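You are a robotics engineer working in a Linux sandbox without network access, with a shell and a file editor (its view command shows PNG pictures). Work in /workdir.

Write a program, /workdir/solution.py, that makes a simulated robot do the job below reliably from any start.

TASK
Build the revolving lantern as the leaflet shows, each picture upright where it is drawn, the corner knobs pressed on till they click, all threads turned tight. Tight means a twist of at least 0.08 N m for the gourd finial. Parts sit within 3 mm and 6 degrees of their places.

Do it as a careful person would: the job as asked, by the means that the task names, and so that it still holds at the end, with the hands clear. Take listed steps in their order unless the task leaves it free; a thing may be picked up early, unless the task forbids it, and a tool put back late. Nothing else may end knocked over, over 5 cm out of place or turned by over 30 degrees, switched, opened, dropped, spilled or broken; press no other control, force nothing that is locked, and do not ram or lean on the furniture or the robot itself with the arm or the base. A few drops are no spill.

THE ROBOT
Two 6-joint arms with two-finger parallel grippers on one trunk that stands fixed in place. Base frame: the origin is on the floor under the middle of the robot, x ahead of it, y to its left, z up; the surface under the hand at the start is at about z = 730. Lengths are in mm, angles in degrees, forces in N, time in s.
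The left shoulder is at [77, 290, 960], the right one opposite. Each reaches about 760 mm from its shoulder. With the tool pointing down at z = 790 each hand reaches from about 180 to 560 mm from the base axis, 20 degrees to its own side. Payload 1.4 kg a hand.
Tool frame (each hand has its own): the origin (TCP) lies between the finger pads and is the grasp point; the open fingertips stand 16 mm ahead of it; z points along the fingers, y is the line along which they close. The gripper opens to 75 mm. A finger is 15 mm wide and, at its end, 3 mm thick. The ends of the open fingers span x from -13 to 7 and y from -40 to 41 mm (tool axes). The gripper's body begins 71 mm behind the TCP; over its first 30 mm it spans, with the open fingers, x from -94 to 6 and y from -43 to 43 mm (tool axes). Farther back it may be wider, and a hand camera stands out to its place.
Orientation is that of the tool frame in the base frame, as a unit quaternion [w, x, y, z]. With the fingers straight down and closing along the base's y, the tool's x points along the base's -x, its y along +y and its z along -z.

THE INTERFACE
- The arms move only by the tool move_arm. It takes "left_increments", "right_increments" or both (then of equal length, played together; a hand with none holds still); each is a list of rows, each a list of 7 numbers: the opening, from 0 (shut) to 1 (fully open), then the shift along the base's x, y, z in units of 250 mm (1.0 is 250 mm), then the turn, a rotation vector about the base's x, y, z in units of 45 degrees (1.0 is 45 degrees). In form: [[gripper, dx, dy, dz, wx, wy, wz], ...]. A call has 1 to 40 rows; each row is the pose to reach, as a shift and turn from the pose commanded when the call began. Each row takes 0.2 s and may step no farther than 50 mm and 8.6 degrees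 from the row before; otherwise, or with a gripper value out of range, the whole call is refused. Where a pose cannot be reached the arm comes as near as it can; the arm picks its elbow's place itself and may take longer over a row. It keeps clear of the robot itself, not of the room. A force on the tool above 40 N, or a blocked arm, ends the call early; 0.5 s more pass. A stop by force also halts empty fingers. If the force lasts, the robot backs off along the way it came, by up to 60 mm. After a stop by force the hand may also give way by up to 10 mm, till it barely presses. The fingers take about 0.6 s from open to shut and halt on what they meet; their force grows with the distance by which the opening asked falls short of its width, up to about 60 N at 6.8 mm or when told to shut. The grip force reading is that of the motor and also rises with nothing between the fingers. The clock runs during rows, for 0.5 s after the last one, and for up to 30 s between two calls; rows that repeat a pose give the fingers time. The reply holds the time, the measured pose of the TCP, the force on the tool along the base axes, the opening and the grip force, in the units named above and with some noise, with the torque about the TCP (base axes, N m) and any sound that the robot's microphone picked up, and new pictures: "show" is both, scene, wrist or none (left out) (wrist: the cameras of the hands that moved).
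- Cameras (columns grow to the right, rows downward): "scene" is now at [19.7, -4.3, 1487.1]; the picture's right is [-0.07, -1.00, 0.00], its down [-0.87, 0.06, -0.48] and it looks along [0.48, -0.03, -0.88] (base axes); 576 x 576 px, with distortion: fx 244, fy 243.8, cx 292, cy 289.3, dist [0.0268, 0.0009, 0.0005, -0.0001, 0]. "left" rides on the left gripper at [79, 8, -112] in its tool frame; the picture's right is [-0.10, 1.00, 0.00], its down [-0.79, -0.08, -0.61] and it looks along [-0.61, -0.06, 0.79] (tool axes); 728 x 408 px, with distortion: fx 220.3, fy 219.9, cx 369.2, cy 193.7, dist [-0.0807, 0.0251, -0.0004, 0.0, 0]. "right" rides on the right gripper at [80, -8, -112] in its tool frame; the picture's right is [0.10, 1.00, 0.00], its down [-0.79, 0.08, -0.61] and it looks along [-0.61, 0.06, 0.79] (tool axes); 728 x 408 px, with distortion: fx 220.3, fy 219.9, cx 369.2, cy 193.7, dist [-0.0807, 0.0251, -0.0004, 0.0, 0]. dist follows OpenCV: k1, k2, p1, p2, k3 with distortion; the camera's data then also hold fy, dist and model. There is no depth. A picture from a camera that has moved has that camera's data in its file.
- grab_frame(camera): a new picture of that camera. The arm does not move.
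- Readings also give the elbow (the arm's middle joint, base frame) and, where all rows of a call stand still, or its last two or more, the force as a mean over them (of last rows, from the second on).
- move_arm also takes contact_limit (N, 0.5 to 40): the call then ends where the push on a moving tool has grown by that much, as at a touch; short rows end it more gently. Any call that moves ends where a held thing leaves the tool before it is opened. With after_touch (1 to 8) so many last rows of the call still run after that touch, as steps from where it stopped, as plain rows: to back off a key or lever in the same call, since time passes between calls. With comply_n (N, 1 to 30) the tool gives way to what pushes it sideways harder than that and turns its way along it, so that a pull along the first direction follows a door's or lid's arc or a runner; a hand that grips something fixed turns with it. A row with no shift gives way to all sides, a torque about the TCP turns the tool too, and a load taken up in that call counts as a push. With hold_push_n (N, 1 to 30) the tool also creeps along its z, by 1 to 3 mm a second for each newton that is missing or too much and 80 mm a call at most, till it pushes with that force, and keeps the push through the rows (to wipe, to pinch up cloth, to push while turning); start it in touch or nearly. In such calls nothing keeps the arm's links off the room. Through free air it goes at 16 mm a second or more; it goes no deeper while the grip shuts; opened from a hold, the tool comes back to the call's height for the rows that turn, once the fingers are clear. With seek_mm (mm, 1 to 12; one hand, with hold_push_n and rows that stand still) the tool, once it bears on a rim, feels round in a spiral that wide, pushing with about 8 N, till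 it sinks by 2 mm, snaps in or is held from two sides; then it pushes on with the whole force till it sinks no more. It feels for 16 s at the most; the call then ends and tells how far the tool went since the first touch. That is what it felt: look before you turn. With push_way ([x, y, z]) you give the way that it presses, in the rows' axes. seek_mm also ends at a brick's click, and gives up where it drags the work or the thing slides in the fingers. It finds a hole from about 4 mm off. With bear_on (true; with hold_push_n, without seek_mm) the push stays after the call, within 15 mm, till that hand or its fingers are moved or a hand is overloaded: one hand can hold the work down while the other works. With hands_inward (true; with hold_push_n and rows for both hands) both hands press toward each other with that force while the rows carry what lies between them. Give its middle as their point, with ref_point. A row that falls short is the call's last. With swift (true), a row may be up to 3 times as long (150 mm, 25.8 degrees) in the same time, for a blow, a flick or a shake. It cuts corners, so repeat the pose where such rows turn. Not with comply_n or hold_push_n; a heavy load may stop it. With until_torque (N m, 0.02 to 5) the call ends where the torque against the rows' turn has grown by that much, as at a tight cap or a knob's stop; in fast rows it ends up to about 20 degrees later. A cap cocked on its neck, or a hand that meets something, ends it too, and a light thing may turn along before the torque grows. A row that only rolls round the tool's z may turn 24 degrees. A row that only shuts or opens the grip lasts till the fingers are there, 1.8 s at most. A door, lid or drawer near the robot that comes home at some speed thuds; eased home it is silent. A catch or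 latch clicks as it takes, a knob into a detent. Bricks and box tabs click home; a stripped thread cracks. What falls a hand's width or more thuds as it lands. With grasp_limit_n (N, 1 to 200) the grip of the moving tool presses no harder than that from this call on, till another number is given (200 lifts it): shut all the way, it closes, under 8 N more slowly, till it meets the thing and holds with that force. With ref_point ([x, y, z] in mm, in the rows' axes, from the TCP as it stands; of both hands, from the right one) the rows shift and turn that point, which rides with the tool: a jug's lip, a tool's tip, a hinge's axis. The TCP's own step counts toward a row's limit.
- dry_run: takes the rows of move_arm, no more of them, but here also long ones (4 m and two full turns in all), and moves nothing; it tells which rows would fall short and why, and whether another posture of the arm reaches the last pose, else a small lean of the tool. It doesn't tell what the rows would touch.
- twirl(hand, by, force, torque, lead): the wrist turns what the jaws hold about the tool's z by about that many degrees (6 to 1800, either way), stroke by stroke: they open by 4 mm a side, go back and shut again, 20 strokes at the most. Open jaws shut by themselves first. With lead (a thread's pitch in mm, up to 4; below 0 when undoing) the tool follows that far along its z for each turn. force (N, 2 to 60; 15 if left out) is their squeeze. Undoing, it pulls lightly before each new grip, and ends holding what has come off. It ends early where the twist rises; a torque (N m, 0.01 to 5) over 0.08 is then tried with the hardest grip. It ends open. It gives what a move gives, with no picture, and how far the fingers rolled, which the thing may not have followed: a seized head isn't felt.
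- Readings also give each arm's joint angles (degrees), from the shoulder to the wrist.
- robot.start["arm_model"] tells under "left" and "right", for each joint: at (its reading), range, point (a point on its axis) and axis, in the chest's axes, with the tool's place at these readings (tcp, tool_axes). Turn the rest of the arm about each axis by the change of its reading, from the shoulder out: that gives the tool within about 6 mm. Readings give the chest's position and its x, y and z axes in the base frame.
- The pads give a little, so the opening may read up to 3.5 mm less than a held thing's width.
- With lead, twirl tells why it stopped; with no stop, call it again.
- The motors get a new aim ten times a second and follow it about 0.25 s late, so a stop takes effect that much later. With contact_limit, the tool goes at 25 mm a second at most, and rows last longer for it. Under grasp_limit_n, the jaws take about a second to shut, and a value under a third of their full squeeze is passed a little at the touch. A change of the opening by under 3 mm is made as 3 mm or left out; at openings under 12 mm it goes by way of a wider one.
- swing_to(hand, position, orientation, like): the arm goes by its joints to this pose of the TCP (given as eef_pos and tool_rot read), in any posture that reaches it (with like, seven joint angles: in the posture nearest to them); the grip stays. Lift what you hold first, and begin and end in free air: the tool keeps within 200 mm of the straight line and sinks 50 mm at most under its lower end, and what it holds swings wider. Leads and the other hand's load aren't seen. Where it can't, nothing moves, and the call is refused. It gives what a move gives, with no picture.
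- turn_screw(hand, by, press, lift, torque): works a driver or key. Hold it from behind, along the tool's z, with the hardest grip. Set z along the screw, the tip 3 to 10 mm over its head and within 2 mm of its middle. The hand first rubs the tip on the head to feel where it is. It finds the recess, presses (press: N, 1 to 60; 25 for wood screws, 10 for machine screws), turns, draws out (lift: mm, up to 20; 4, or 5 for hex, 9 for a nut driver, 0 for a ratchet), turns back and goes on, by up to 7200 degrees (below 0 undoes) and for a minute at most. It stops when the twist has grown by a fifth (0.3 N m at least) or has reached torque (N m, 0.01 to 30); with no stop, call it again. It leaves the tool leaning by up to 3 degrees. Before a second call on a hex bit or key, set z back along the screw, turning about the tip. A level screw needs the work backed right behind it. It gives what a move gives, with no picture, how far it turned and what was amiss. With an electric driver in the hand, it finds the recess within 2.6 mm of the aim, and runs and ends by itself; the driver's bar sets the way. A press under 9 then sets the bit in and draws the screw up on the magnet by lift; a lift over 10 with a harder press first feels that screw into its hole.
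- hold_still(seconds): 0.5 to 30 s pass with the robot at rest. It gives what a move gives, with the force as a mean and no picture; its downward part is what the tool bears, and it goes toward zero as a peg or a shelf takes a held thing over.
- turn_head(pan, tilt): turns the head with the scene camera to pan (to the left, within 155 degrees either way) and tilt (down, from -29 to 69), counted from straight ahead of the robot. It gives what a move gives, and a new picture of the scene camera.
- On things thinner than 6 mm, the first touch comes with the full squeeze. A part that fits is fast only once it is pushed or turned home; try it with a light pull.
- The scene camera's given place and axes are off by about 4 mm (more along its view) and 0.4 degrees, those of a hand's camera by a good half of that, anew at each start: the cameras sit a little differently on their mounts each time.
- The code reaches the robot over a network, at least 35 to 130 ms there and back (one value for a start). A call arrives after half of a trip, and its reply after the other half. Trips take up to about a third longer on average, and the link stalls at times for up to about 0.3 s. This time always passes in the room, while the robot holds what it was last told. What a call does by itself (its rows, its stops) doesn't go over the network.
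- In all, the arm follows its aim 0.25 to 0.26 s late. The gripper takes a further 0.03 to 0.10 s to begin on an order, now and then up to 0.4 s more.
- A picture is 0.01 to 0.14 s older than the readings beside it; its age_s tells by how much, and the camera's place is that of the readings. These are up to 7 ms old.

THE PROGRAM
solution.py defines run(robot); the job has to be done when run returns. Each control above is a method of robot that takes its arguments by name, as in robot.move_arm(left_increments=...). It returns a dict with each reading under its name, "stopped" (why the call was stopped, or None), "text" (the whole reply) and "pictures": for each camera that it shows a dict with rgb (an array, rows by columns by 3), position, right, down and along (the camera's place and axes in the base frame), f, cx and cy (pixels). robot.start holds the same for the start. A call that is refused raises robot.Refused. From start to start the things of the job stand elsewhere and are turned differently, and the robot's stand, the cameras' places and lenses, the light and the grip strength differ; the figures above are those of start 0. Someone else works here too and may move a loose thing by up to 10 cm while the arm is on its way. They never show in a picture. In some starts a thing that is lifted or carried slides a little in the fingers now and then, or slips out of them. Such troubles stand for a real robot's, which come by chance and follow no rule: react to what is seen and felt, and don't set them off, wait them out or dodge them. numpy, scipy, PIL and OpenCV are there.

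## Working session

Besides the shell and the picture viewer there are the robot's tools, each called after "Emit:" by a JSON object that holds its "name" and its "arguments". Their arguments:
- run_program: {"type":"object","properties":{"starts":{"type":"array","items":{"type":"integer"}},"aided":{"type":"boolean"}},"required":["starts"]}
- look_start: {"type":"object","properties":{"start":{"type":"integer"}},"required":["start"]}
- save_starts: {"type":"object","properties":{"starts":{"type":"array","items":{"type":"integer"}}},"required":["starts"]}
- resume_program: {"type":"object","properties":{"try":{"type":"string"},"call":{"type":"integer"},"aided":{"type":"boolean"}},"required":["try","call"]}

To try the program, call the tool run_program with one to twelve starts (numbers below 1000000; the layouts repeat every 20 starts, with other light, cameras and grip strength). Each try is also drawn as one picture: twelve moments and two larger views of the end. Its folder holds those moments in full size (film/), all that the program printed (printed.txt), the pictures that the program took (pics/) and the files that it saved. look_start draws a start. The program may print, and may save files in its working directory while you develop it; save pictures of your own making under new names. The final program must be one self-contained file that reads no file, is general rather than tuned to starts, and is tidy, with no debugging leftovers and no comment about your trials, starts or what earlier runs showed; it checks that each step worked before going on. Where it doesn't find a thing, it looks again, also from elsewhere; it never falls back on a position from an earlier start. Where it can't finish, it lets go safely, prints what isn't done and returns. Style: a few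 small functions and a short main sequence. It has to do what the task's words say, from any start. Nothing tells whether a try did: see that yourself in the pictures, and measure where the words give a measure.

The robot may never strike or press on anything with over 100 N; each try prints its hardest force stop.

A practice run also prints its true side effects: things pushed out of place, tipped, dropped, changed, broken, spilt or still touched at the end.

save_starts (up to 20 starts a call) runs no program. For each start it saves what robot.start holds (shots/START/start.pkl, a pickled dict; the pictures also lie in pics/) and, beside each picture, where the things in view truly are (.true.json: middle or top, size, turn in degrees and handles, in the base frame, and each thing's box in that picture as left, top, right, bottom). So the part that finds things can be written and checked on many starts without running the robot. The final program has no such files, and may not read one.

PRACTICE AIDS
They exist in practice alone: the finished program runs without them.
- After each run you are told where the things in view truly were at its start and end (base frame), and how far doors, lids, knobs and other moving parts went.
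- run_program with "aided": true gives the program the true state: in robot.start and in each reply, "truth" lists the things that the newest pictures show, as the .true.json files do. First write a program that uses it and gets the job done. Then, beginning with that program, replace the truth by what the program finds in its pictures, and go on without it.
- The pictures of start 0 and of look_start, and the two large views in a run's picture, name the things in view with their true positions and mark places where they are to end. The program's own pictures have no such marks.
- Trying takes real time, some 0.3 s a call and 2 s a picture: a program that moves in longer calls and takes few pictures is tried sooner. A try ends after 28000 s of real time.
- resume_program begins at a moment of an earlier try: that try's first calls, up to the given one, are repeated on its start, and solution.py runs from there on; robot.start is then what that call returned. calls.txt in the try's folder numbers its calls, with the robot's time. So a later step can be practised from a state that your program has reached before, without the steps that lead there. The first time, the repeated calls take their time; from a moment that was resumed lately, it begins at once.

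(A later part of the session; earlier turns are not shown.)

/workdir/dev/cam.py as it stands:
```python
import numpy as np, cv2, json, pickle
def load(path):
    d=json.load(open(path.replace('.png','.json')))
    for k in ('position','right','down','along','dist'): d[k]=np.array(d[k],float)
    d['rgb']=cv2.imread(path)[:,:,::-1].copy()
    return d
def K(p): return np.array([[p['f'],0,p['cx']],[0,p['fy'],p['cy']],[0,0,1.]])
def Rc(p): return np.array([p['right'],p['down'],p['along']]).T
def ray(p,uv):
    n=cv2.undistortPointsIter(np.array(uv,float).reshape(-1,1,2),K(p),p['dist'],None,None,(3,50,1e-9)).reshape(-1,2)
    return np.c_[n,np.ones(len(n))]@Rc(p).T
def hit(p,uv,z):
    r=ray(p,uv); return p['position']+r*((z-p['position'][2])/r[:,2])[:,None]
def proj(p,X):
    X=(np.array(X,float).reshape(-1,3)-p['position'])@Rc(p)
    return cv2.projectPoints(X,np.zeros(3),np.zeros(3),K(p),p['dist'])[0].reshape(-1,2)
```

View /tmp/a.png

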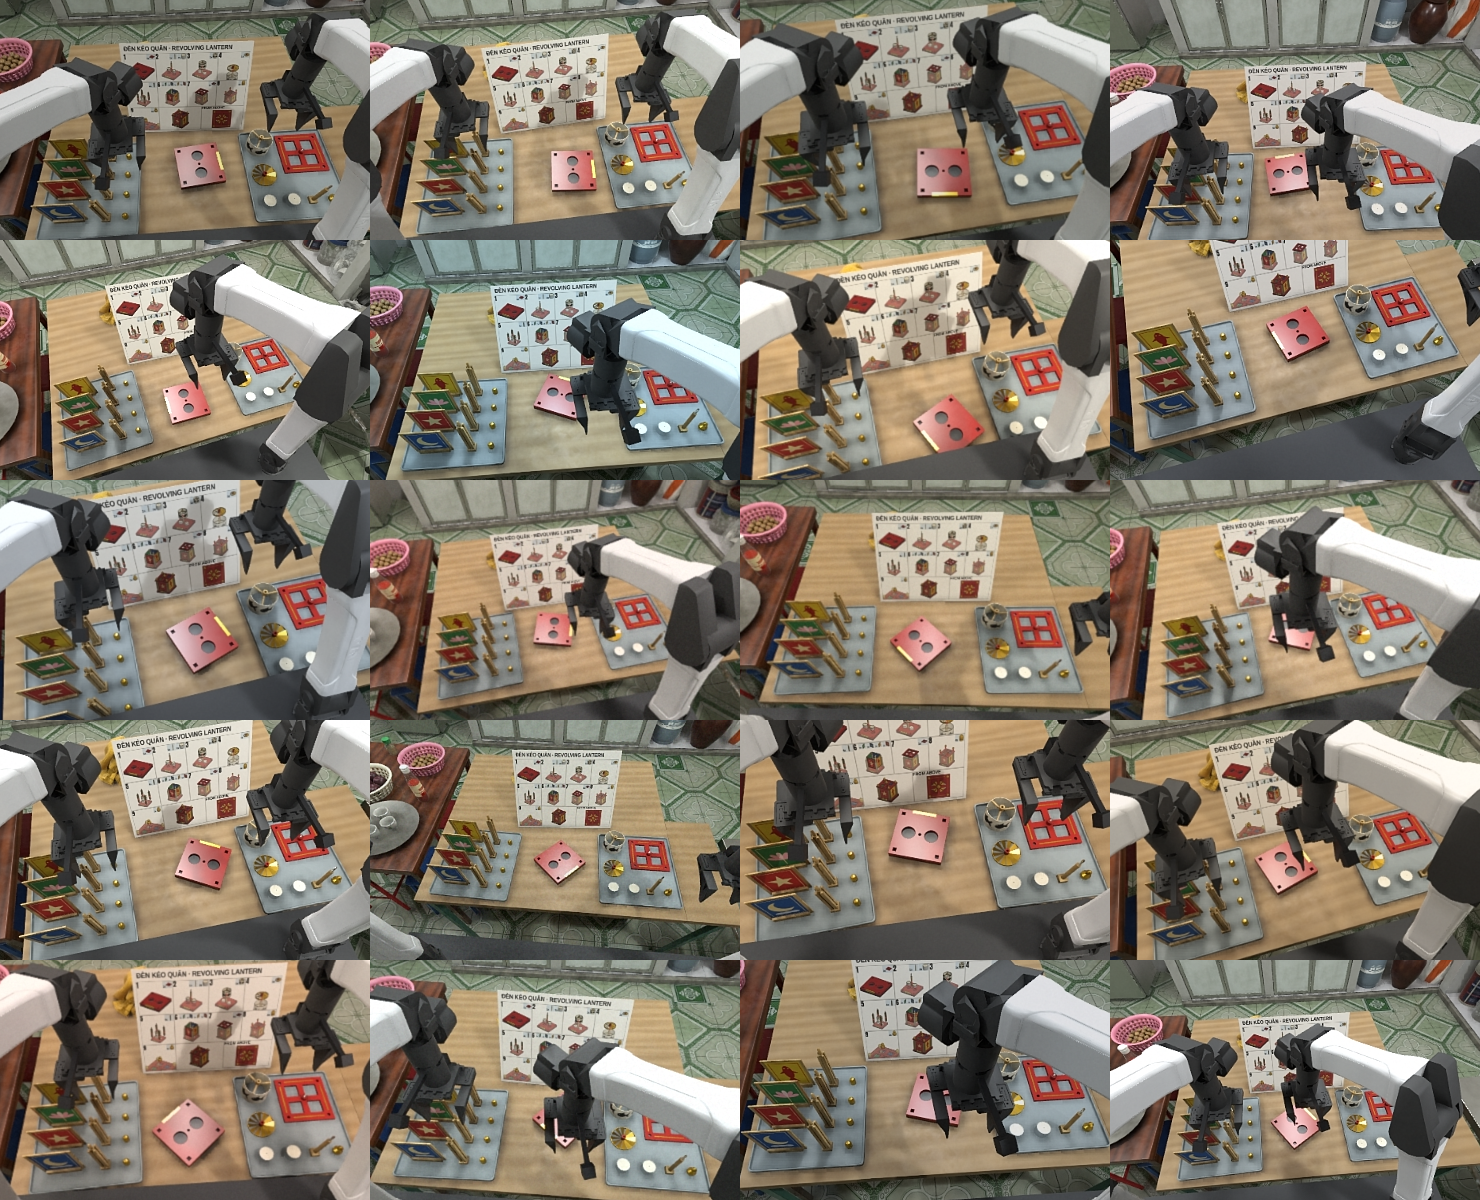

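```bash
cd /workdir/dev; cat > t1.py <<'E'
from cam import *
from scipy.optimize import least_squares
from scipy.spatial.transform import Rotation as Rot
for s in range(0,20,2):
  for c in ('scene','left','right'):
    p=load(f'../shots/{s}/pics/000_{c}.png'); T=json.load(open(f'../shots/{s}/pics/000_{c}.true.json'))['things']
    out=[]
    for t in T:
        if 'box' in t and t['name'] in('corner knob','tin candle','foil vane wheel'):
            b=t['box']
            if b[0]<0 or b[1]<0 or b[2]>p['rgb'].shape[1]: continue
            out.append(np.round(proj(p,t['centre'])[0]-[(b[0]+b[2])/2,(b[1]+b[3])/2],1).tolist())
    print(s,c,round(p['f'],1),out)
a=load('../shots/0/pics/000_scene.png'); b=load('../shots/0/pics/000_right.png')
def tri(ps,uvs):
    A=np.zeros((3,3));B=np.zeros(3)
    for p,uv in zip(ps,uvs):
        r=ray(p,uv)[0];r/=np.linalg.norm(r);M=np.eye(3)-np.outer(r,r);A+=M;B+=M@p['position']
    return np.linalg.solve(A,B)
print(tri([a,b],[[229.5,173.5],[631,384]]), tri([a,b],[[354,259.5],[374,188]]))
E
python3 t1.py
```

```text
0 scene 244.0 [[-1.9, -1.2], [-1.8, -1.6], [-1.3, -2.0], [-0.0, -1.8]]
0 left 220.3 [[26.0, 19.4], [8.7, 15.7], [-6.5, 13.4]]
0 right 220.3 [[2.1, 3.4]]
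2 scene 289.7 [[0.8, 0.7], [1.2, 0.7], [2.3, -1.0], [-0.3, 0.9]]
2 left 220.3 [[22.5, 9.2], [33.0, 10.8], [12.3, 8.3], [0.4, 6.3]]
2 right 220.3 [[-0.1, 3.5], [0.8, 3.6], [-1.7, 5.4], [-4.4, 2.7]]
4 scene 214.6 [[1.4, -1.3], [1.5, -1.7], [-1.0, -2.3], [1.9, -2.6]]
4 left 220.3 [[-4.7, -2.1]]
4 right 220.3 [[-7.6, -1.1], [-7.9, -0.1], [-6.2, 1.0], [-2.8, -10.9]]
6 scene 264.5 [[2.4, 0.3], [2.2, 0.2], [2.9, -0.9], [2.6, -0.3], [2.9, -0.4]]
6 left 220.3 [[3.2, 11.6], [-1.6, 0.5]]
6 right 220.3 []
8 scene 285.0 [[-1.6, -0.6], [0.7, -0.2], [-1.2, -2.1], [-2.0, -1.4], [-1.6, -1.6]]
8 left 220.3 [[23.9, -2.6], [12.9, -14.9]]
8 right 220.3 [[49.7, -20.1]]
10 scene 243.6 [[-0.9, -1.1], [-0.9, -0.8], [-0.5, -1.8], [-0.2, -0.3]]
10 left 220.3 [[-4.9, 6.3], [-5.0, 1.8]]
10 right 220.3 [[-2.9, -2.3], [-3.4, -0.3], [0.3, 2.2]]
12 scene 254.6 [[0.4, 1.0], [-0.3, 1.4], [-0.0, 0.1], [1.1, 0.6]]
12 left 220.3 [[-1.4, 5.0], [-2.4, 6.2], [-3.3, -4.2]]
12 right 220.3 [[1.8, 6.6], [3.5, 7.2], [1.2, 7.9], [-2.2, 5.7]]
14 scene 291.5 [[1.8, 1.7], [1.7, 1.7], [1.7, 0.1], [2.1, 1.8]]
14 left 220.3 [[29.5, 7.5], [11.0, 3.5]]
14 right 220.3 [[7.5, 2.5], [9.8, 2.6], [7.9, 4.4], [13.6, 3.8]]
16 scene 278.0 [[-3.8, 1.1], [-3.5, 0.1], [-2.7, -0.9], [-3.3, 0.8]]
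16 left 220.3 [[13.5, 6.5], [2.0, 5.3]]
16 right 220.3 [[2.2, -7.7]]
18 scene 294.9 [[-1.5, -1.0], [-1.2, -1.7], [-7.6, -2.0], [-0.9, -2.0]]
18 left 220.3 [[-30.6, 20.3], [-13.1, 12.2]]
18 right 220.3 [[5.4, 3.7], [7.2, 6.5], [7.7, 5.6], [9.5, -9.4]]
[710.30501358 143.8582343  994.2992533 ] [ 548.43028736 -272.43860383  739.22287664]
```

```bash
cd /workdir/dev; cat > lib0.py <<'E'
import numpy as np, cv2, time, pickle
from scipy.spatial.transform import Rotation as Rot
DOWN=np.diag([-1.,1,-1])
def rz(a): return Rot.from_euler('z',a,degrees=True).as_matrix()
def ry(a): return Rot.from_euler('y',a,degrees=True).as_matrix()
def rx(a): return Rot.from_euler('x',a,degrees=True).as_matrix()
def qmat(q): return Rot.from_quat([q[1],q[2],q[3],q[0]]).as_matrix()
def rv(R): return Rot.from_matrix(R).as_rotvec(degrees=True)
class Arm:
    def __init__(s,robot,name):
        s.r=robot;s.n=name;s.last=robot.start
        s.p=np.array(s.last[name+'_eef_pos']);s.R=qmat(s.last[name+'_tool_rot']);s.g=s.last[name+'_gripper_width']/75
    @property
    def mp(s): return np.array(s.last[s.n+'_eef_pos'])
    @property
    def mR(s): return qmat(s.last[s.n+'_tool_rot'])
    def go(s,p=None,R=None,g=None,step=40,hold=0,**kw):
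        p=s.p if p is None else np.array(p,float);R=s.R if R is None else R;g=s.g if g is None else g
        d=p-s.p;w=rv(R@s.R.T)
        n=int(max(1,np.ceil(np.linalg.norm(d)/step),np.ceil(np.linalg.norm(w)/8)))
        rows=[[min(1,g),*(d*(i/n)/250),*(w*(i/n)/45)] for i in range(1,n+1)]
        rows+=[rows[-1]]*hold
        rows=[[float(x) for x in r] for r in rows]
        s.last=s.r.move_arm(**{s.n+'_increments':rows},**kw)
        s.p,s.R,s.g=p,R,g
        L=s.last
        print(s.n,'t',L['t'],'cmd',np.round(p,1),'err',np.round(s.mp-p,1),np.round(rv(s.mR@R.T),1),'F',L[s.n+'_ft_force'],'T',L[s.n+'_ft_torque'],'w',L[s.n+'_gripper_width'],L[s.n+'_gripper_force'],'q',L[s.n+'_joint angles'],L['stopped'])
        return s.last
E
cat lib0.py > ../solution.py; cat >> ../solution.py <<'E'
def run(robot):
    L=Arm(robot,'left');Rr=Arm(robot,'right')
    L.go([300,450,1000])
    o=np.array([556.,-62,737]);up=np.array([.5,0,.866]);up=rz(-2)@up;rt=rz(-2)@np.array([0,-1.,0]);n=np.cross(rt,up)
    R=rz(-2)@ry(-60)@DOWN
    print(R,n)
    first=True
    for v,us in ((200,(150,50,-50,-150)),(115,(-150,-50,50,150)),(45,(150,50,-50,-150))):
        for u in us:
            Rv=R if v>100 else rz(-2)@ry(-35)@DOWN
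            cam=o+up*v+rt*u+n*(160 if v>100 else 150)-(0 if v>100 else 1)*up*(-20)
            tcp=cam-Rv@np.array([80,-8,-112.])
            if first: Rr.go([400,-250,1050],Rv);first=False
            r=Rr.go(tcp,Rv,hold=2,show='wrist')
    print(r['text'])
    Rr.go([350,-300,1050],DOWN,show='scene')
E
```

```text
(no output)
```

Emit:
{"name": "run_program", "arguments": {"starts": [0], "aided": true}}

```text
start 0: the program ran to its end; ended at 28 s after 15 calls; force stops 0; side effects: none; picture: runs/003_start0/film.png
truly, at the start (base frame, mm): lantern base middle [406.0, -85.0, 742.0], turned 6.0 degrees; bamboo post middle [246.0, 216.0, 816.0], turned -91.0 degrees; bamboo post middle [316.0, 215.0, 816.0], turned -91.0 degrees; bamboo post middle [386.0, 214.0, 816.0], turned -91.0 degrees; bamboo post middle [456.0, 213.0, 816.0], turned -91.0 degrees; red star panel middle [321.0, 325.0, 798.0], turned -91.0 degrees; yellow carp panel middle [460.0, 323.0, 798.0], turned -91.0 degrees; blue moon panel middle [251.0, 326.0, 798.0], turned -91.0 degrees; green lotus panel middle [390.0, 324.0, 798.0], turned -91.0 degrees; tin candle middle [260.0, -290.0, 749.0], turned -90.0 degrees; tin candle middle [260.0, -365.0, 749.0], turned -90.0 degrees; lantern spindle middle [260.0, -430.0, 797.0], turned -90.0 degrees; paper shadow drum middle [470.0, -300.0, 768.0], turned -90.0 degrees; foil vane wheel middle [357.0, -300.0, 744.0], turned -90.0 degrees; lantern roof middle [433.0, -445.0, 751.0], turned -90.0 degrees; corner knob middle [245.0, 158.0, 747.0], turned -91.0 degrees
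truly, at the end (base frame, mm): lantern base middle [406.0, -85.0, 742.0], turned 6.0 degrees; bamboo post middle [246.0, 216.0, 816.0], turned -91.0 degrees; bamboo post middle [316.0, 215.0, 816.0], turned -91.0 degrees; bamboo post middle [386.0, 214.0, 816.0], turned -91.0 degrees; bamboo post middle [456.0, 213.0, 816.0], turned -91.0 degrees; red star panel middle [321.0, 325.0, 798.0], turned -91.0 degrees; yellow carp panel middle [460.0, 323.0, 798.0], turned -91.0 degrees; blue moon panel middle [251.0, 326.0, 798.0], turned -91.0 degrees; green lotus panel middle [390.0, 324.0, 798.0], turned -91.0 degrees; tin candle middle [260.0, -290.0, 749.0], turned -90.0 degrees; tin candle middle [260.0, -365.0, 749.0], turned -90.0 degrees; lantern spindle middle [260.0, -430.0, 797.0], turned -90.0 degrees; paper shadow drum middle [470.0, -300.0, 768.0], turned -90.0 degrees; foil vane wheel middle [357.0, -300.0, 744.0], turned -90.0 degrees; lantern roof middle [433.0, -445.0, 751.0], turned -90.0 degrees; corner knob middle [245.0, 158.0, 747.0], turned -91.0 degrees
r [  -8.  -106.8  -21.6] [-1.3  2.2  0.9] F [7.0, 4.7, -0.8] T [-0.06, 0.11, 0.1] w 75.0 0.0 q [34.1, 48.4, 0.0, 68.2, 11.3, 119.8, 19.5] None
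right t 14.2 cmd [613.9  -6.  929.9] err [  -5.8 -107.2  -14.2] [-0.4  1.4 -0.9] F [7.0, 3.0, -0.7] T [-0.01, 0.1, -0.08] w 75.0 0.1 q [24.3, 36.0, 0.0, 89.1, -0.5, 113.2, 14.6] None
right t 15.9 cmd [ 610.4 -105.9  929.9] err [  -5.9 -106.5  -13. ] [-0.1  1.4 -0.8] F [6.2, 1.7, -0.9] T [-0.05, 0.09, -0.1] w 75.0 0.2 q [12.4, 28.7, 0.0, 101.0, -7.2, 103.1, 8.0] None
right t 17.5 cmd [ 606.9 -205.9  929.9] err [  -6.2 -107.6  -12.9] [ 0.4  1.7 -0.9] F [7.1, 0.2, -1.3] T [0.01, 0.07, -0.08] w 75.0 0.1 q [-1.1, 26.0, 0.0, 105.3, -9.6, 91.4, 1.2] None
right t 19.4 cmd [ 583.4 -205.   822.4] err [  -7.4 -107.1    3. ] [-0.2 -0.9 -0.6] F [-6.2, -0.1, 1.1] T [-0.03, -0.04, -0.02] w 75.0 0.0 q [-1.1, 39.5, 0.0, 92.1, 12.5, 91.0, 1.1] None
right t 21.0 cmd [ 586.9 -105.1  822.4] err [  -5.5 -108.9    6.9] [ 0.2 -1.3  0.1] F [-6.8, -2.4, 0.9] T [0.02, -0.06, 0.08] w 75.0 0.1 q [10.7, 41.7, 0.0, 87.2, 15.4, 97.2, 10.3] None
right t 22.7 cmd [590.4  -5.2 822.4] err [  -6.5 -103.7    6.9] [ 0.8 -1.   0.7] F [-8.0, -3.1, 0.5] T [0.06, -0.05, 0.09] w 75.0 0.0 q [22.4, 49.1, 0.0, 73.6, 23.5, 103.0, 19.9] None
right t 24.3 cmd [593.9  94.8 822.4] err [  -5.8 -100.4    9.9] [ 1.  -0.8  1. ] F [-10.6, -7.7, -0.3] T [0.09, -0.05, 0.11] w 75.0 0.1 q [32.1, 65.3, 0.0, 41.7, 41.3, 107.8, 28.3] None
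t: 24.3
left_eef_pos: [298.2, 449.7, 1001.1]
left_tool_rot: [0.0, 0.002, 1.0, -0.002]
left_ft_force: [-2.5, -2.1, -1.4]
left_mean force: [-2.88, -1.45, -1.67]
left_ft_torque: [0.07, -0.02, 0.08]
left_gripper_width: 75.0
left_gripper_force: 0.0
left_joint angles: [-28.0, 10.6, 0.0, 88.2, 81.3, 89.9, -28.2]
left_elbow: [121.0, 332.0, 1219.0]
right_eef_pos: [588.1, -5.6, 832.3]
right_tool_rot: [0.307, 0.011, 0.951, 0.006]
right_ft_force: [-10.6, -7.7, -0.3]
right_mean force: [-9.05, -5.57, 0.2]
right_ft_torque: [0.09, -0.05, 0.11]
right_gripper_width: 75.0
right_gripper_force: 0.1
right_joint angles: [32.1, 65.3, 0.0, 41.7, 41.3, 107.8, 28.3]
right_elbow: [279.9, -162.1, 1070.1]
right joints allow a turn about the tool's z of: [90.0, -150.0]
chest position: [0.0, -0.2, 959.9]
chest axes: [[1.0, 0.0, 0.0], [0.0, 1.0, 0.0], [0.0, 0.0, 1.0]]
head pan, tilt: [-3.7, 61.2]
right t 27.5 cmd [ 350. -300. 1050.] err [ 12.8 -80.  -26.5] [-0.6 -1.6 -1.1] F [0.9, -0.2, -1.9] T [-0.04, 0.01, -0.04] w 75.0 0.0 q [-13.0, 18.2, 0.0, 73.1, 87.0, 90.2, -11.9] None
```

```bash
cd /workdir/runs/003_start0; head -c 2500 printed.txt; cat calls.txt | cut -c1-250; ls . pics film
```

```text
left t 2.4 cmd [ 300.  450. 1000.] err [-0.1 -0.9  0. ] [ 0.9 -0.7  1.7] F [-4.3, -2.1, -0.9] T [0.02, -0.02, 0.06] w 75.0 0.0 q [-27.9, 10.5, 0.0, 88.5, 80.6, 89.9, -26.9] None
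[[-0.49969541  0.0348995   0.86549784]
 [ 0.01744975  0.99939083 -0.03022385]
 [-0.8660254   0.         -0.5       ]] [-0.86547246  0.03022296  0.5       ]
right t 4.6 cmd [ 400. -250. 1050.] err [-4.9 -0.1 -5.2] [-0.2  2.4  1. ] F [1.8, -0.8, 2.3] T [-0.01, 0.12, 0.08] w 75.0 0.2 q [13.5, -24.5, 0.0, 125.6, 22.1, 102.3, 7.7] None
right t 7.1 cmd [ 649.4 -207.3 1003.5] err [-3.6  1.7  4.7] [ 0.3 -0.8 -0.3] F [-9.0, -1.2, -3.1] T [0.08, -0.09, -0.09] w 75.0 0.1 q [12.1, 31.3, 0.0, 77.1, 11.6, 102.4, 7.4] None
right t 8.7 cmd [ 652.9 -107.4 1003.5] err [-2.4  2.9  8. ] [ 0.3 -0.7  1.2] F [-9.3, -4.1, -2.3] T [0.02, -0.08, 0.1] w 75.0 0.1 q [22.8, 40.5, 0.0, 61.2, 19.7, 110.3, 12.3] None
right t 10.0 cmd [ 656.4   -7.5 1003.5] err [0.4 0.4 7.1] [ 1.2 -1.5  2. ] F [-3.9, -2.2, -1.7] T [0.05, -0.08, 0.07] w 75.0 0.1 q [31.6, 64.2, 0.0, 17.9, 40.4, 116.9, 17.3] None
right t 10.9 cmd [ 659.9   92.5 1003.5] err [  -6.5 -102.3    6.4] [ 0.4 -0.7  1. ] F [1.6, 0.0, 1.5] T [0.0, -0.02, 0.08] w 75.0 0.0 q [31.7, 65.7, 0.0, 14.2, 43.8, 117.8, 17.8] None
right t 12.6 cmd [617.4  94.  929.9] err [  -8.  -106.8  -21.6] [-1.3  2.2  0.9] F [7.0, 4.7, -0.8] T [-0.06, 0.11, 0.1] w 75.0 0.0 q [34.1, 48.4, 0.0, 68.2, 11.3, 119.8, 19.5] None
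right t 14.2 cmd [613.9  -6.  929.9] err [  -5.8 -107.2  -14.2] [-0.4  1.4 -0.9] F [7.0, 3.0, -0.7] T [-0.01, 0.1, -0.08] w 75.0 0.1 q [24.3, 36.0, 0.0, 89.1, -0.5, 113.2, 14.6] None
right t 15.9 cmd [ 610.4 -105.9  929.9] err [  -5.9 -106.5  -13. ] [-0.1  1.4 -0.8] F [6.2, 1.7, -0.9] T [-0.05, 0.09, -0.1] w 75.0 0.2 q [12.4, 28.7, 0.0, 101.0, -7.2, 103.1, 8.0] None
right t 17.5 cmd [ 606.9 -205.9  929.9] err [  -6.2 -107.6  -12.9] [ 0.4  1.7 -0.9] F [7.1, 0.2, -1.3] T [0.01, 0.07, -0.08] w 75.0 0.1 q [-1.1, 26.0, 0.0, 105.3, -9.6, 91.4, 1.2] None
right t 19.4 cmd [ 583.4 -205.   822.4] err [  -7.4 -107.1    3. ] [-0.2 -0.9 -0.6] F [-6.2, -0.1, 1.1] T [-0.03, -0.04, -0.02] w 75.0 0.0 q [-1.1, 39.5, 0.0, 92.1, 12.5, 91.0, 1.1] None
right t 21.0 cmd [ 586.9 -105.1  822.4] err [  -5.5 -108.9    6.9] [ 0.2 -1.3  0.1] F [-6.8, -2.4, 0.9] T [0.02, -0.06, 0.08] w 75.0 0.1 q [10.7, 41.7, 0.0, 87.2, 15.4, 97.2, 10.3] None
right t 22.7 cmd [590.4  -5.2 822.4] err [  -6.5 -103.7    6.9] [ 0.8 -1.   0.7] F [-8.0, -3.1, 0.5] T [0.06, -0.05, 0.09] w 75.0 0.0 q [22.4, 49.1, 0.0, 731 2.4 s move_arm
2 4.6 s move_arm
3 7.1 s move_arm
4 8.7 s move_arm
5 10.0 s move_arm
6 10.9 s move_arm
7 12.6 s move_arm
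8 14.2 s move_arm
9 15.9 s move_arm
10 17.5 s move_arm
11 19.4 s move_arm
12 21.0 s move_arm
13 22.7 s move_arm
14 24.3 s move_arm
15 27.5 s move_arm
.:
calls.txt
film
film.png
pics
printed.txt
solution.py

film:
00_0s.png
01_0s.png
02_7s.png
03_7s.png
04_13s.png
05_13s.png
06_19s.png
07_19s.png
08_28s.png
09_28s.png
10_28s.png
11_28s.png

pics:
000_left.json
000_left.png
000_right.json
000_right.png
000_scene.json
000_scene.png
003_right.json
003_right.png
005_right.json
005_right.png
006_right.json
006_right.png
007_right.json
007_right.png
008_right.json
008_right.png
010_right.json
010_right.png
011_right.json
011_right.png
012_right.json
012_right.png
013_right.json
013_right.png
015_right.json
015_right.png
016_right.json
016_right.png
017_right.json
017_right.png
018_scene.json
018_scene.png
```

View /workdir/runs/003_start0/film.png

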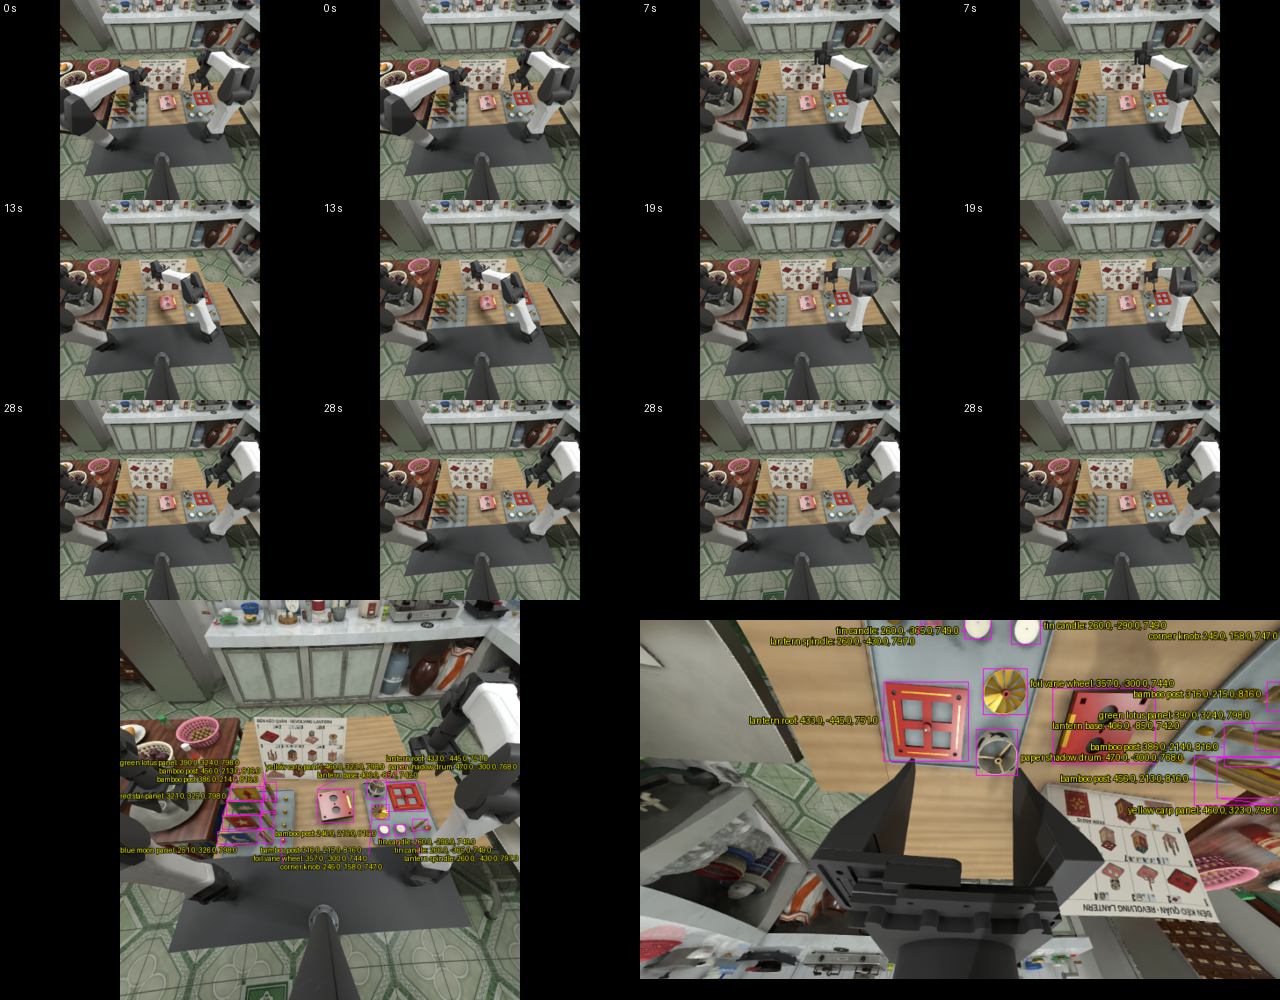

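```bash
cd /workdir/runs/003_start0/pics; python3 -c "
import cv2,numpy as np
t=[cv2.rotate(cv2.imread(f'{n:03d}_right.png'),cv2.ROTATE_180)[150:] for n in (3,5,6,8,10,11,16,17)]
cv2.imwrite('/tmp/a.png',np.vstack([np.hstack(t[i*2:i*2+2]) for i in range(4)]))
"
```

```text
(no output)
```

View /tmp/a.png

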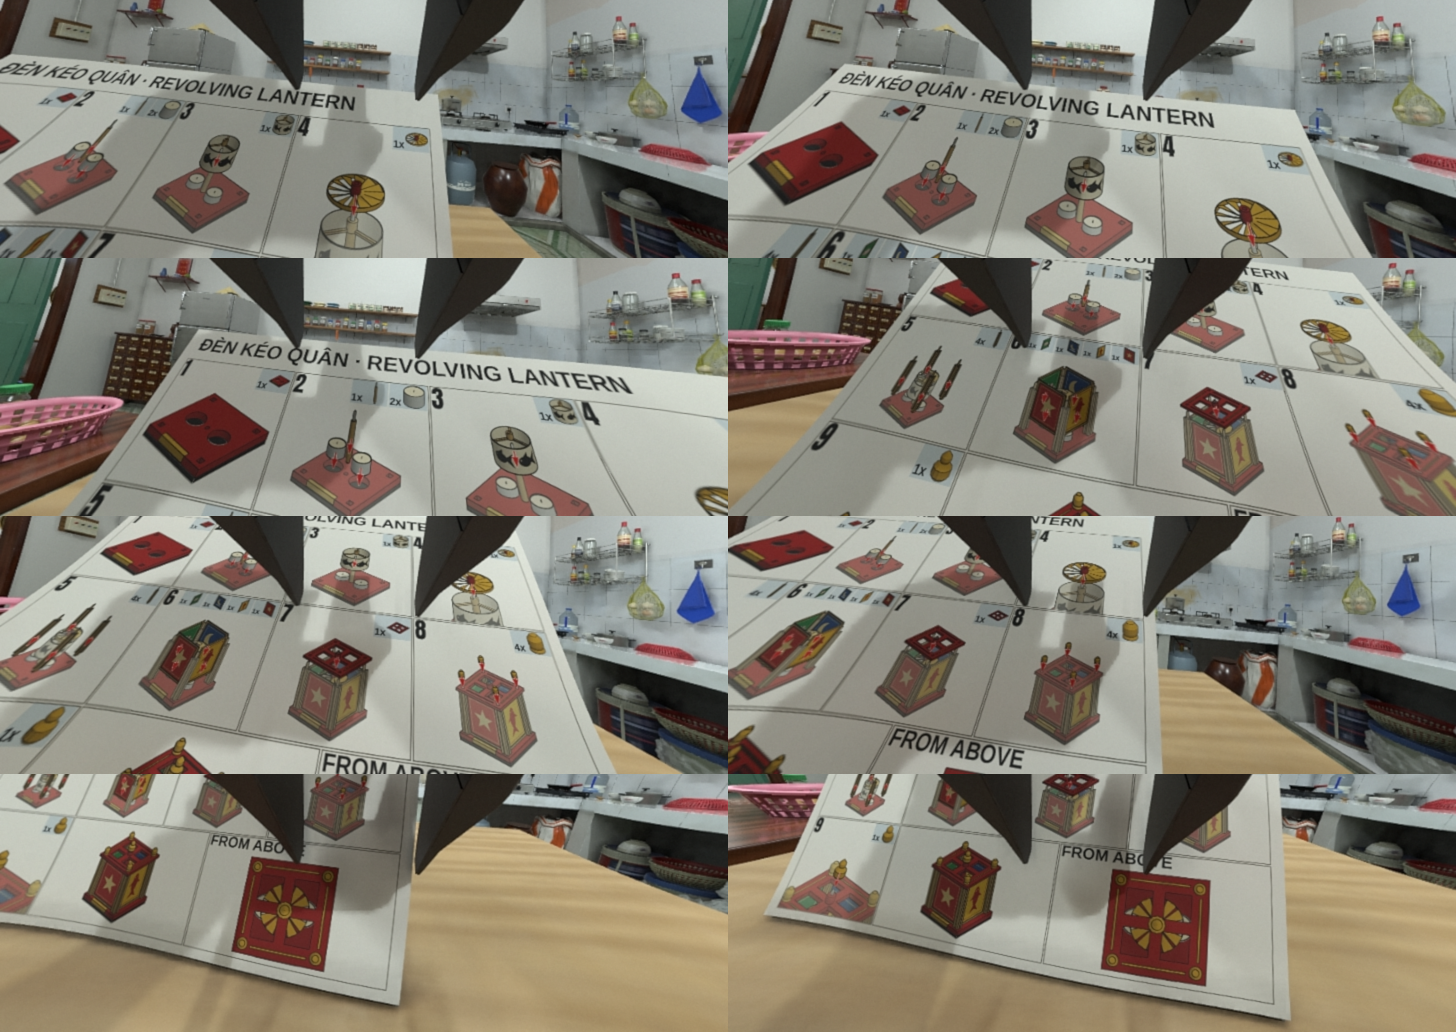

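```bash
cd /workdir/runs/003_start0/pics; python3 -c "
import cv2,numpy as np
def c(n,x,y,w,h,f): return cv2.resize(cv2.rotate(cv2.imread(f'{n:03d}_right.png'),cv2.ROTATE_180)[150:][y:y+h,x:x+w],None,fx=f,fy=f,interpolation=cv2.INTER_CUBIC)
cv2.imwrite('/tmp/a.png',np.vstack([c(8,130,70,280,150,5),np.hstack([c(17,40,50,240,125,4),c(6,280,130,110,125,4)])]))
"
```

```text
(no output)
```

View /tmp/a.png

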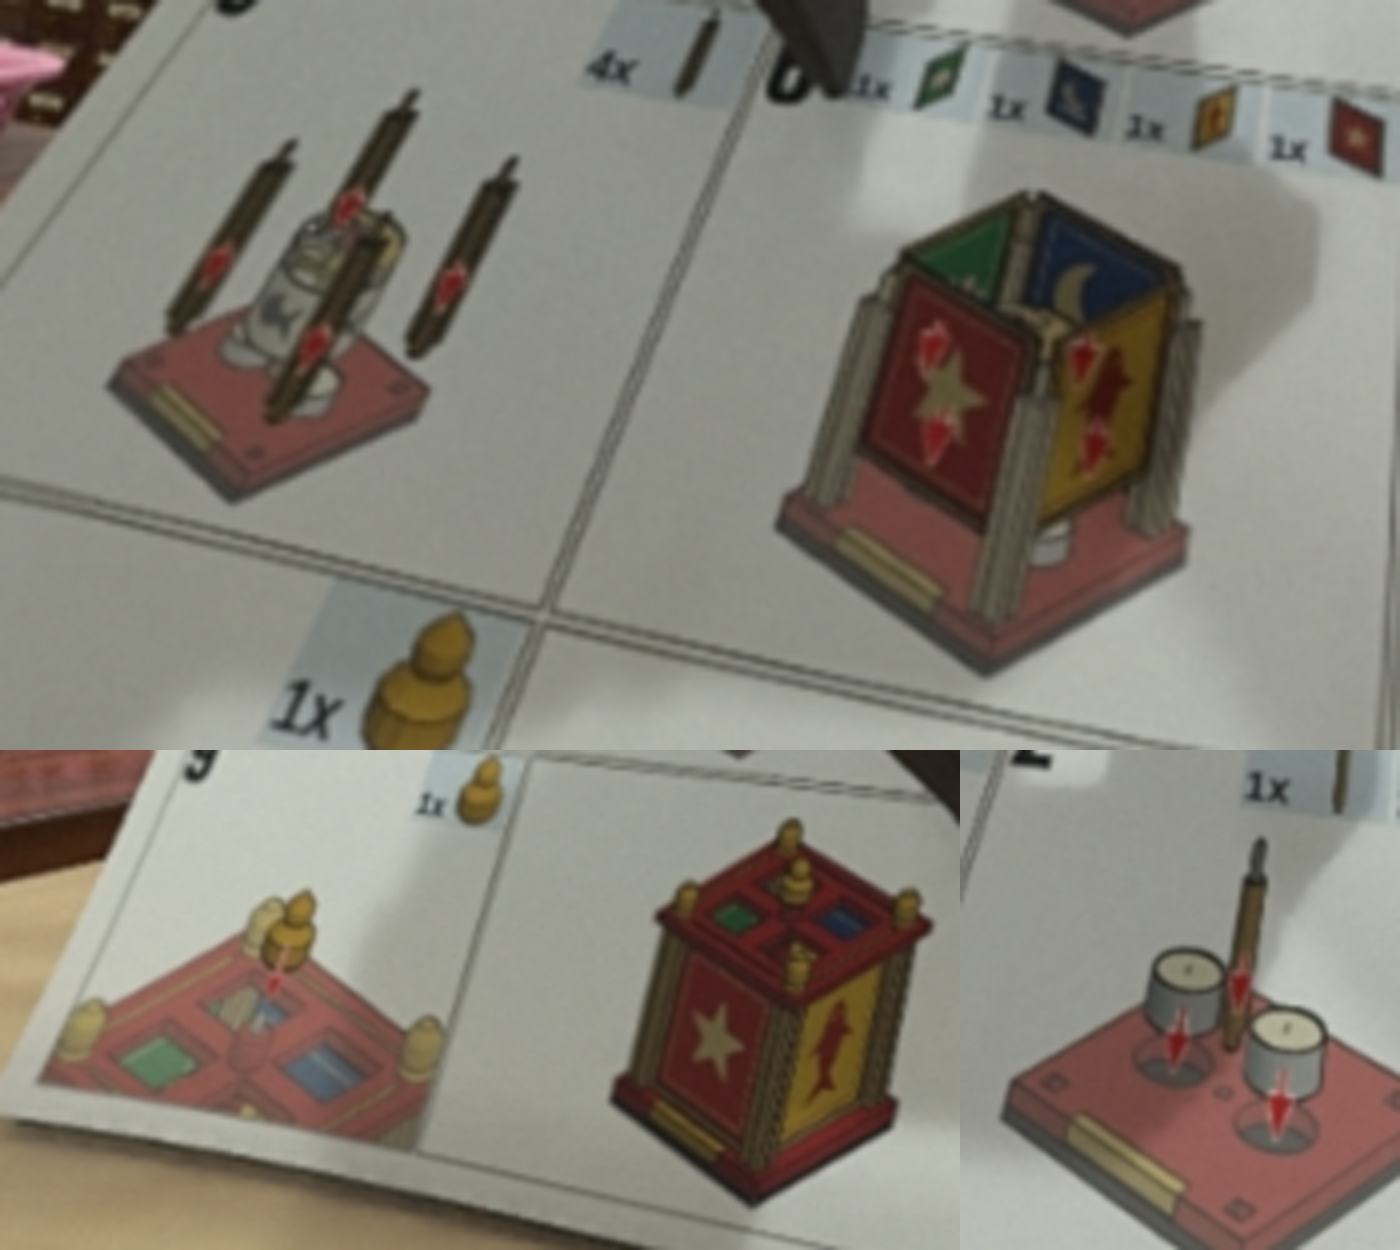

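```bash
cd /workdir/dev; cat > kin.py <<'E'
import numpy as np
from scipy.spatial.transform import Rotation as Rot
IDX=[0,1,3,4,5,6]
class Kin:
    def __init__(s,start,name):
        m=start['arm_model'][name];c=np.array(start['chest position'])
        s.q0=np.array(m['at'])[IDX];s.lim=np.array(m['range'])[IDX]
        s.P=np.array(m['point'])[IDX]+c;s.A=np.array(m['axis'])[IDX];s.A/=np.linalg.norm(s.A,axis=1)[:,None]
        s.t=np.array(m['tcp'])+c;s.R=Rot.from_matrix(np.array(m['tool_axes']).T).as_matrix()
    def fk(s,q,full=False):
        R=np.eye(3);t=np.zeros(3);Ps=[];As=[]
        for P,A,d in zip(s.P,s.A,np.radians(q-s.q0)):
            Ps.append(R@P+t);As.append(R@A)
            r=Rot.from_rotvec(A*d).as_matrix()
            t=t+R@(P-r@P);R=R@r
        p=R@s.t+t
        return (p,R@s.R,np.array(Ps),np.array(As)) if full else (p,R@s.R)
    def ik(s,p,R,q=None):
        q=s.q0.copy() if q is None else np.array(q,float)
        for i in range(60):
            pp,RR,Ps,As=s.fk(q,True)
            e=np.r_[p-pp,200*Rot.from_matrix(R@RR.T).as_rotvec()]
            if np.linalg.norm(e)<.05:break
            J=np.c_[np.cross(As,pp-Ps),200*As].T
            d=np.degrees(J.T@np.linalg.solve(J@J.T+100*np.eye(6),e))
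            q=np.clip(q+d*min(1,20/np.abs(d).max()),s.lim[:,0],s.lim[:,1])
        return q,np.linalg.norm(e)
E
cat > t2.py <<'E'
import pickle
from kin import *
from lib0 import *
np.set_printoptions(precision=1,suppress=True,linewidth=200)
st=pickle.load(open('../shots/0/start.pkl','rb'))
for n in('left','right'):
    k=Kin(st,n)
    print(k.fk(np.array([0,0,90,0,90,0.]),True))
k=Kin(st,'right')
print(k.fk(np.array([32.1, 65.3, 41.7, 41.3, 107.8, 28.3])))
for pitch in (0,10,20,30,45):
  for yaw in (0,90,110):
    out=[]
    for z in (750,800,850,900,950,1000,1050):
        ok=[x for x in range(150,800,10) if k.ik(np.array([x,-300,z]),rz(yaw)@ry(-pitch)@DOWN,[0,30,80,60,90,-yaw])[1]<.5]
        out.append((z,(min(ok)-60,max(ok)-60) if ok else None))
    print(pitch,yaw,out)
E
python3 t2.py
```

```text
(array([ 565.2,  299.8, 1240. ]), array([[ 0.,  0.,  1.],
       [ 0.,  1., -0.],
       [-1.,  0.,  0.]]), array([[  60. ,  299.8,  919. ],
       [  79.9,  299.8,  959.9],
       [  80. ,  299.8, 1223.9],
       [ 325. ,  299.7, 1283.9],
       [ 398.9,  299.8, 1323.4],
       [ 434.3,  299.8, 1284. ]]), array([[ 0.,  0., -1.],
       [ 0.,  1.,  0.],
       [ 0.,  1.,  0.],
       [ 0.,  1., -0.],
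       [-0.,  0.,  1.],
       [-1.,  0., -0.]]))
(array([ 565.2, -300.2, 1239.9]), array([[-0.,  0.,  1.],
       [-0.,  1., -0.],
       [-1., -0., -0.]]), array([[  60. , -300.2,  919. ],
       [  80. , -300.2,  959.9],
       [  80. , -300.2, 1223.9],
       [ 325. , -300.2, 1283.8],
       [ 398.9, -300.3, 1323.3],
       [ 434.3, -300.2, 1283.9]]), array([[ 0.,  0.,  1.],
       [ 0.,  1.,  0.],
       [ 0.,  1.,  0.],
       [ 0.,  1., -0.],
       [-0.,  0., -1.],
       [ 1., -0., -0.]]))
(array([588.3,  -5.4, 832.5]), array([[-0.8,  0. ,  0.6],
       [ 0. ,  1. ,  0. ],
       [-0.6,  0. , -0.8]]))
0 0 [(750, (90, 490)), (800, (90, 480)), (850, (90, 470)), (900, (90, 450)), (950, (90, 410)), (1000, (100, 350)), (1050, None)]
0 90 [(750, (90, 530)), (800, (90, 520)), (850, (90, 510)), (900, (90, 490)), (950, (90, 450)), (1000, (130, 390)), (1050, None)]
0 110 [(750, (110, 540)), (800, (90, 540)), (850, (90, 530)), (900, (90, 510)), (950, (90, 470)), (1000, (150, 410)), (1050, None)]
10 0 [(750, (100, 530)), (800, (90, 520)), (850, (90, 510)), (900, (90, 500)), (950, (90, 470)), (1000, (90, 430)), (1050, (150, 360))]
10 90 [(750, (100, 530)), (800, (90, 530)), (850, (90, 510)), (900, (90, 490)), (950, (90, 450)), (1000, (140, 390)), (1050, None)]
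10 110 [(750, (100, 530)), (800, (90, 520)), (850, (90, 510)), (900, (90, 480)), (950, (90, 440)), (1000, (180, 360)), (1050, None)]
20 0 [(750, (140, 570)), (800, (90, 570)), (850, (90, 560)), (900, (90, 540)), (950, (90, 520)), (1000, (90, 490)), (1050, (110, 440))]
20 90 [(750, (100, 530)), (800, (90, 520)), (850, (90, 510)), (900, (90, 490)), (950, (90, 450)), (1000, (170, 380)), (1050, None)]
20 110 [(750, (120, 520)), (800, (120, 510)), (850, (120, 490)), (900, (120, 460)), (950, (120, 400)), (1000, None), (1050, None)]
30 0 [(750, (190, 610)), (800, (150, 610)), (850, (90, 600)), (900, (90, 590)), (950, (90, 560)), (1000, (90, 540)), (1050, (90, 500))]
30 90 [(750, (100, 530)), (800, (100, 520)), (850, (100, 510)), (900, (100, 480)), (950, (120, 440)), (1000, (210, 350)), (1050, None)]
30 110 [(750, (490, 490)), (800, None), (850, None), (900, None), (950, None), (1000, None), (1050, None)]
45 0 [(750, (250, 670)), (800, (240, 670)), (850, (140, 660)), (900, (110, 650)), (950, (90, 630)), (1000, (90, 610)), (1050, (90, 580))]
45 90 [(750, (230, 510)), (800, (230, 510)), (850, (230, 490)), (900, (230, 460)), (950, (230, 400)), (1000, None), (1050, None)]
45 110 [(750, None), (800, None), (850, None), (900, None), (950, None), (1000, None), (1050, None)]
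```

```bash
cd /workdir/dev; cat kin.py lib0.py > ../solution.py; cat >> ../solution.py <<'E'
def run(robot):
    L=Arm(robot,'left');R=Arm(robot,'right')
    ks={n:Kin(robot.start,n) for n in('left','right')}
    def go(a,p,Rm,**kw):
        q,e=ks[a.n].ik(np.array(p,float),Rm,np.array(a.last[a.n+'_joint angles'])[IDX])
        if e>1: print('UNREACH',p,e);return
        a.go(p,Rm,**kw)
    def look(a,p,Rm): go(a,p,Rm,hold=2,show='wrist')
    # left: posts
    go(L,[400,150,980],DOWN)
    go(L,[500,213,950],ry(-15)@DOWN)
    look(L,[530,213,930],ry(-15)@DOWN)
    look(L,[540,213,880],ry(-10)@DOWN)
    go(L,[500,213,960],ry(-15)@DOWN)
    go(L,[350,100,980],DOWN)
    look(L,[350,100,800],DOWN)
    look(L,[280,110,790],DOWN)
    go(L,[350,80,950],DOWN)
    go(L,[350,140,950],rz(60)@ry(-30)@DOWN)
    look(L,[350,170,880],rz(80)@ry(-40)@DOWN)
    look(L,[350,170,830],rz(80)@ry(-40)@DOWN) if 0 else None
    go(L,[350,170,950],rz(80)@ry(-20)@DOWN)
    look(L,[350,330,920],rz(90)@DOWN)
    look(L,[350,330,900],rz(0)@DOWN)
    look(L,[230,330,900],rz(0)@DOWN)
    go(L,[300,450,1000],DOWN)
    # right
    go(R,[400,-85,950],DOWN)
    look(R,[440,-85,850],DOWN)
    look(R,[440,-85,795],DOWN)
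    go(R,[400,-85,900],DOWN)
    go(R,[470,-300,900],DOWN)
    look(R,[490,-300,840],DOWN)
    look(R,[400,-300,830],DOWN)
    look(R,[370,-300,790],DOWN)
    go(R,[400,-300,880],DOWN)
    go(R,[400,-445,880],DOWN)
    look(R,[460,-445,810],DOWN)
    go(R,[400,-445,900],DOWN)
    look(R,[330,-450,890],DOWN)
    look(R,[330,-450,830],DOWN)
    go(R,[330,-450,920],DOWN)
    go(R,[330,-320,920],DOWN)
    look(R,[290,-320,800],DOWN)
    go(R,[330,-320,950],DOWN)
    go(R,[300,-380,950],rz(-70)@ry(-30)@DOWN)
    look(R,[320,-440,830],rz(-70)@ry(-30)@DOWN) if 0 else None
    go(R,[350,-300,1000],DOWN)
E
```

```text
(no output)
```

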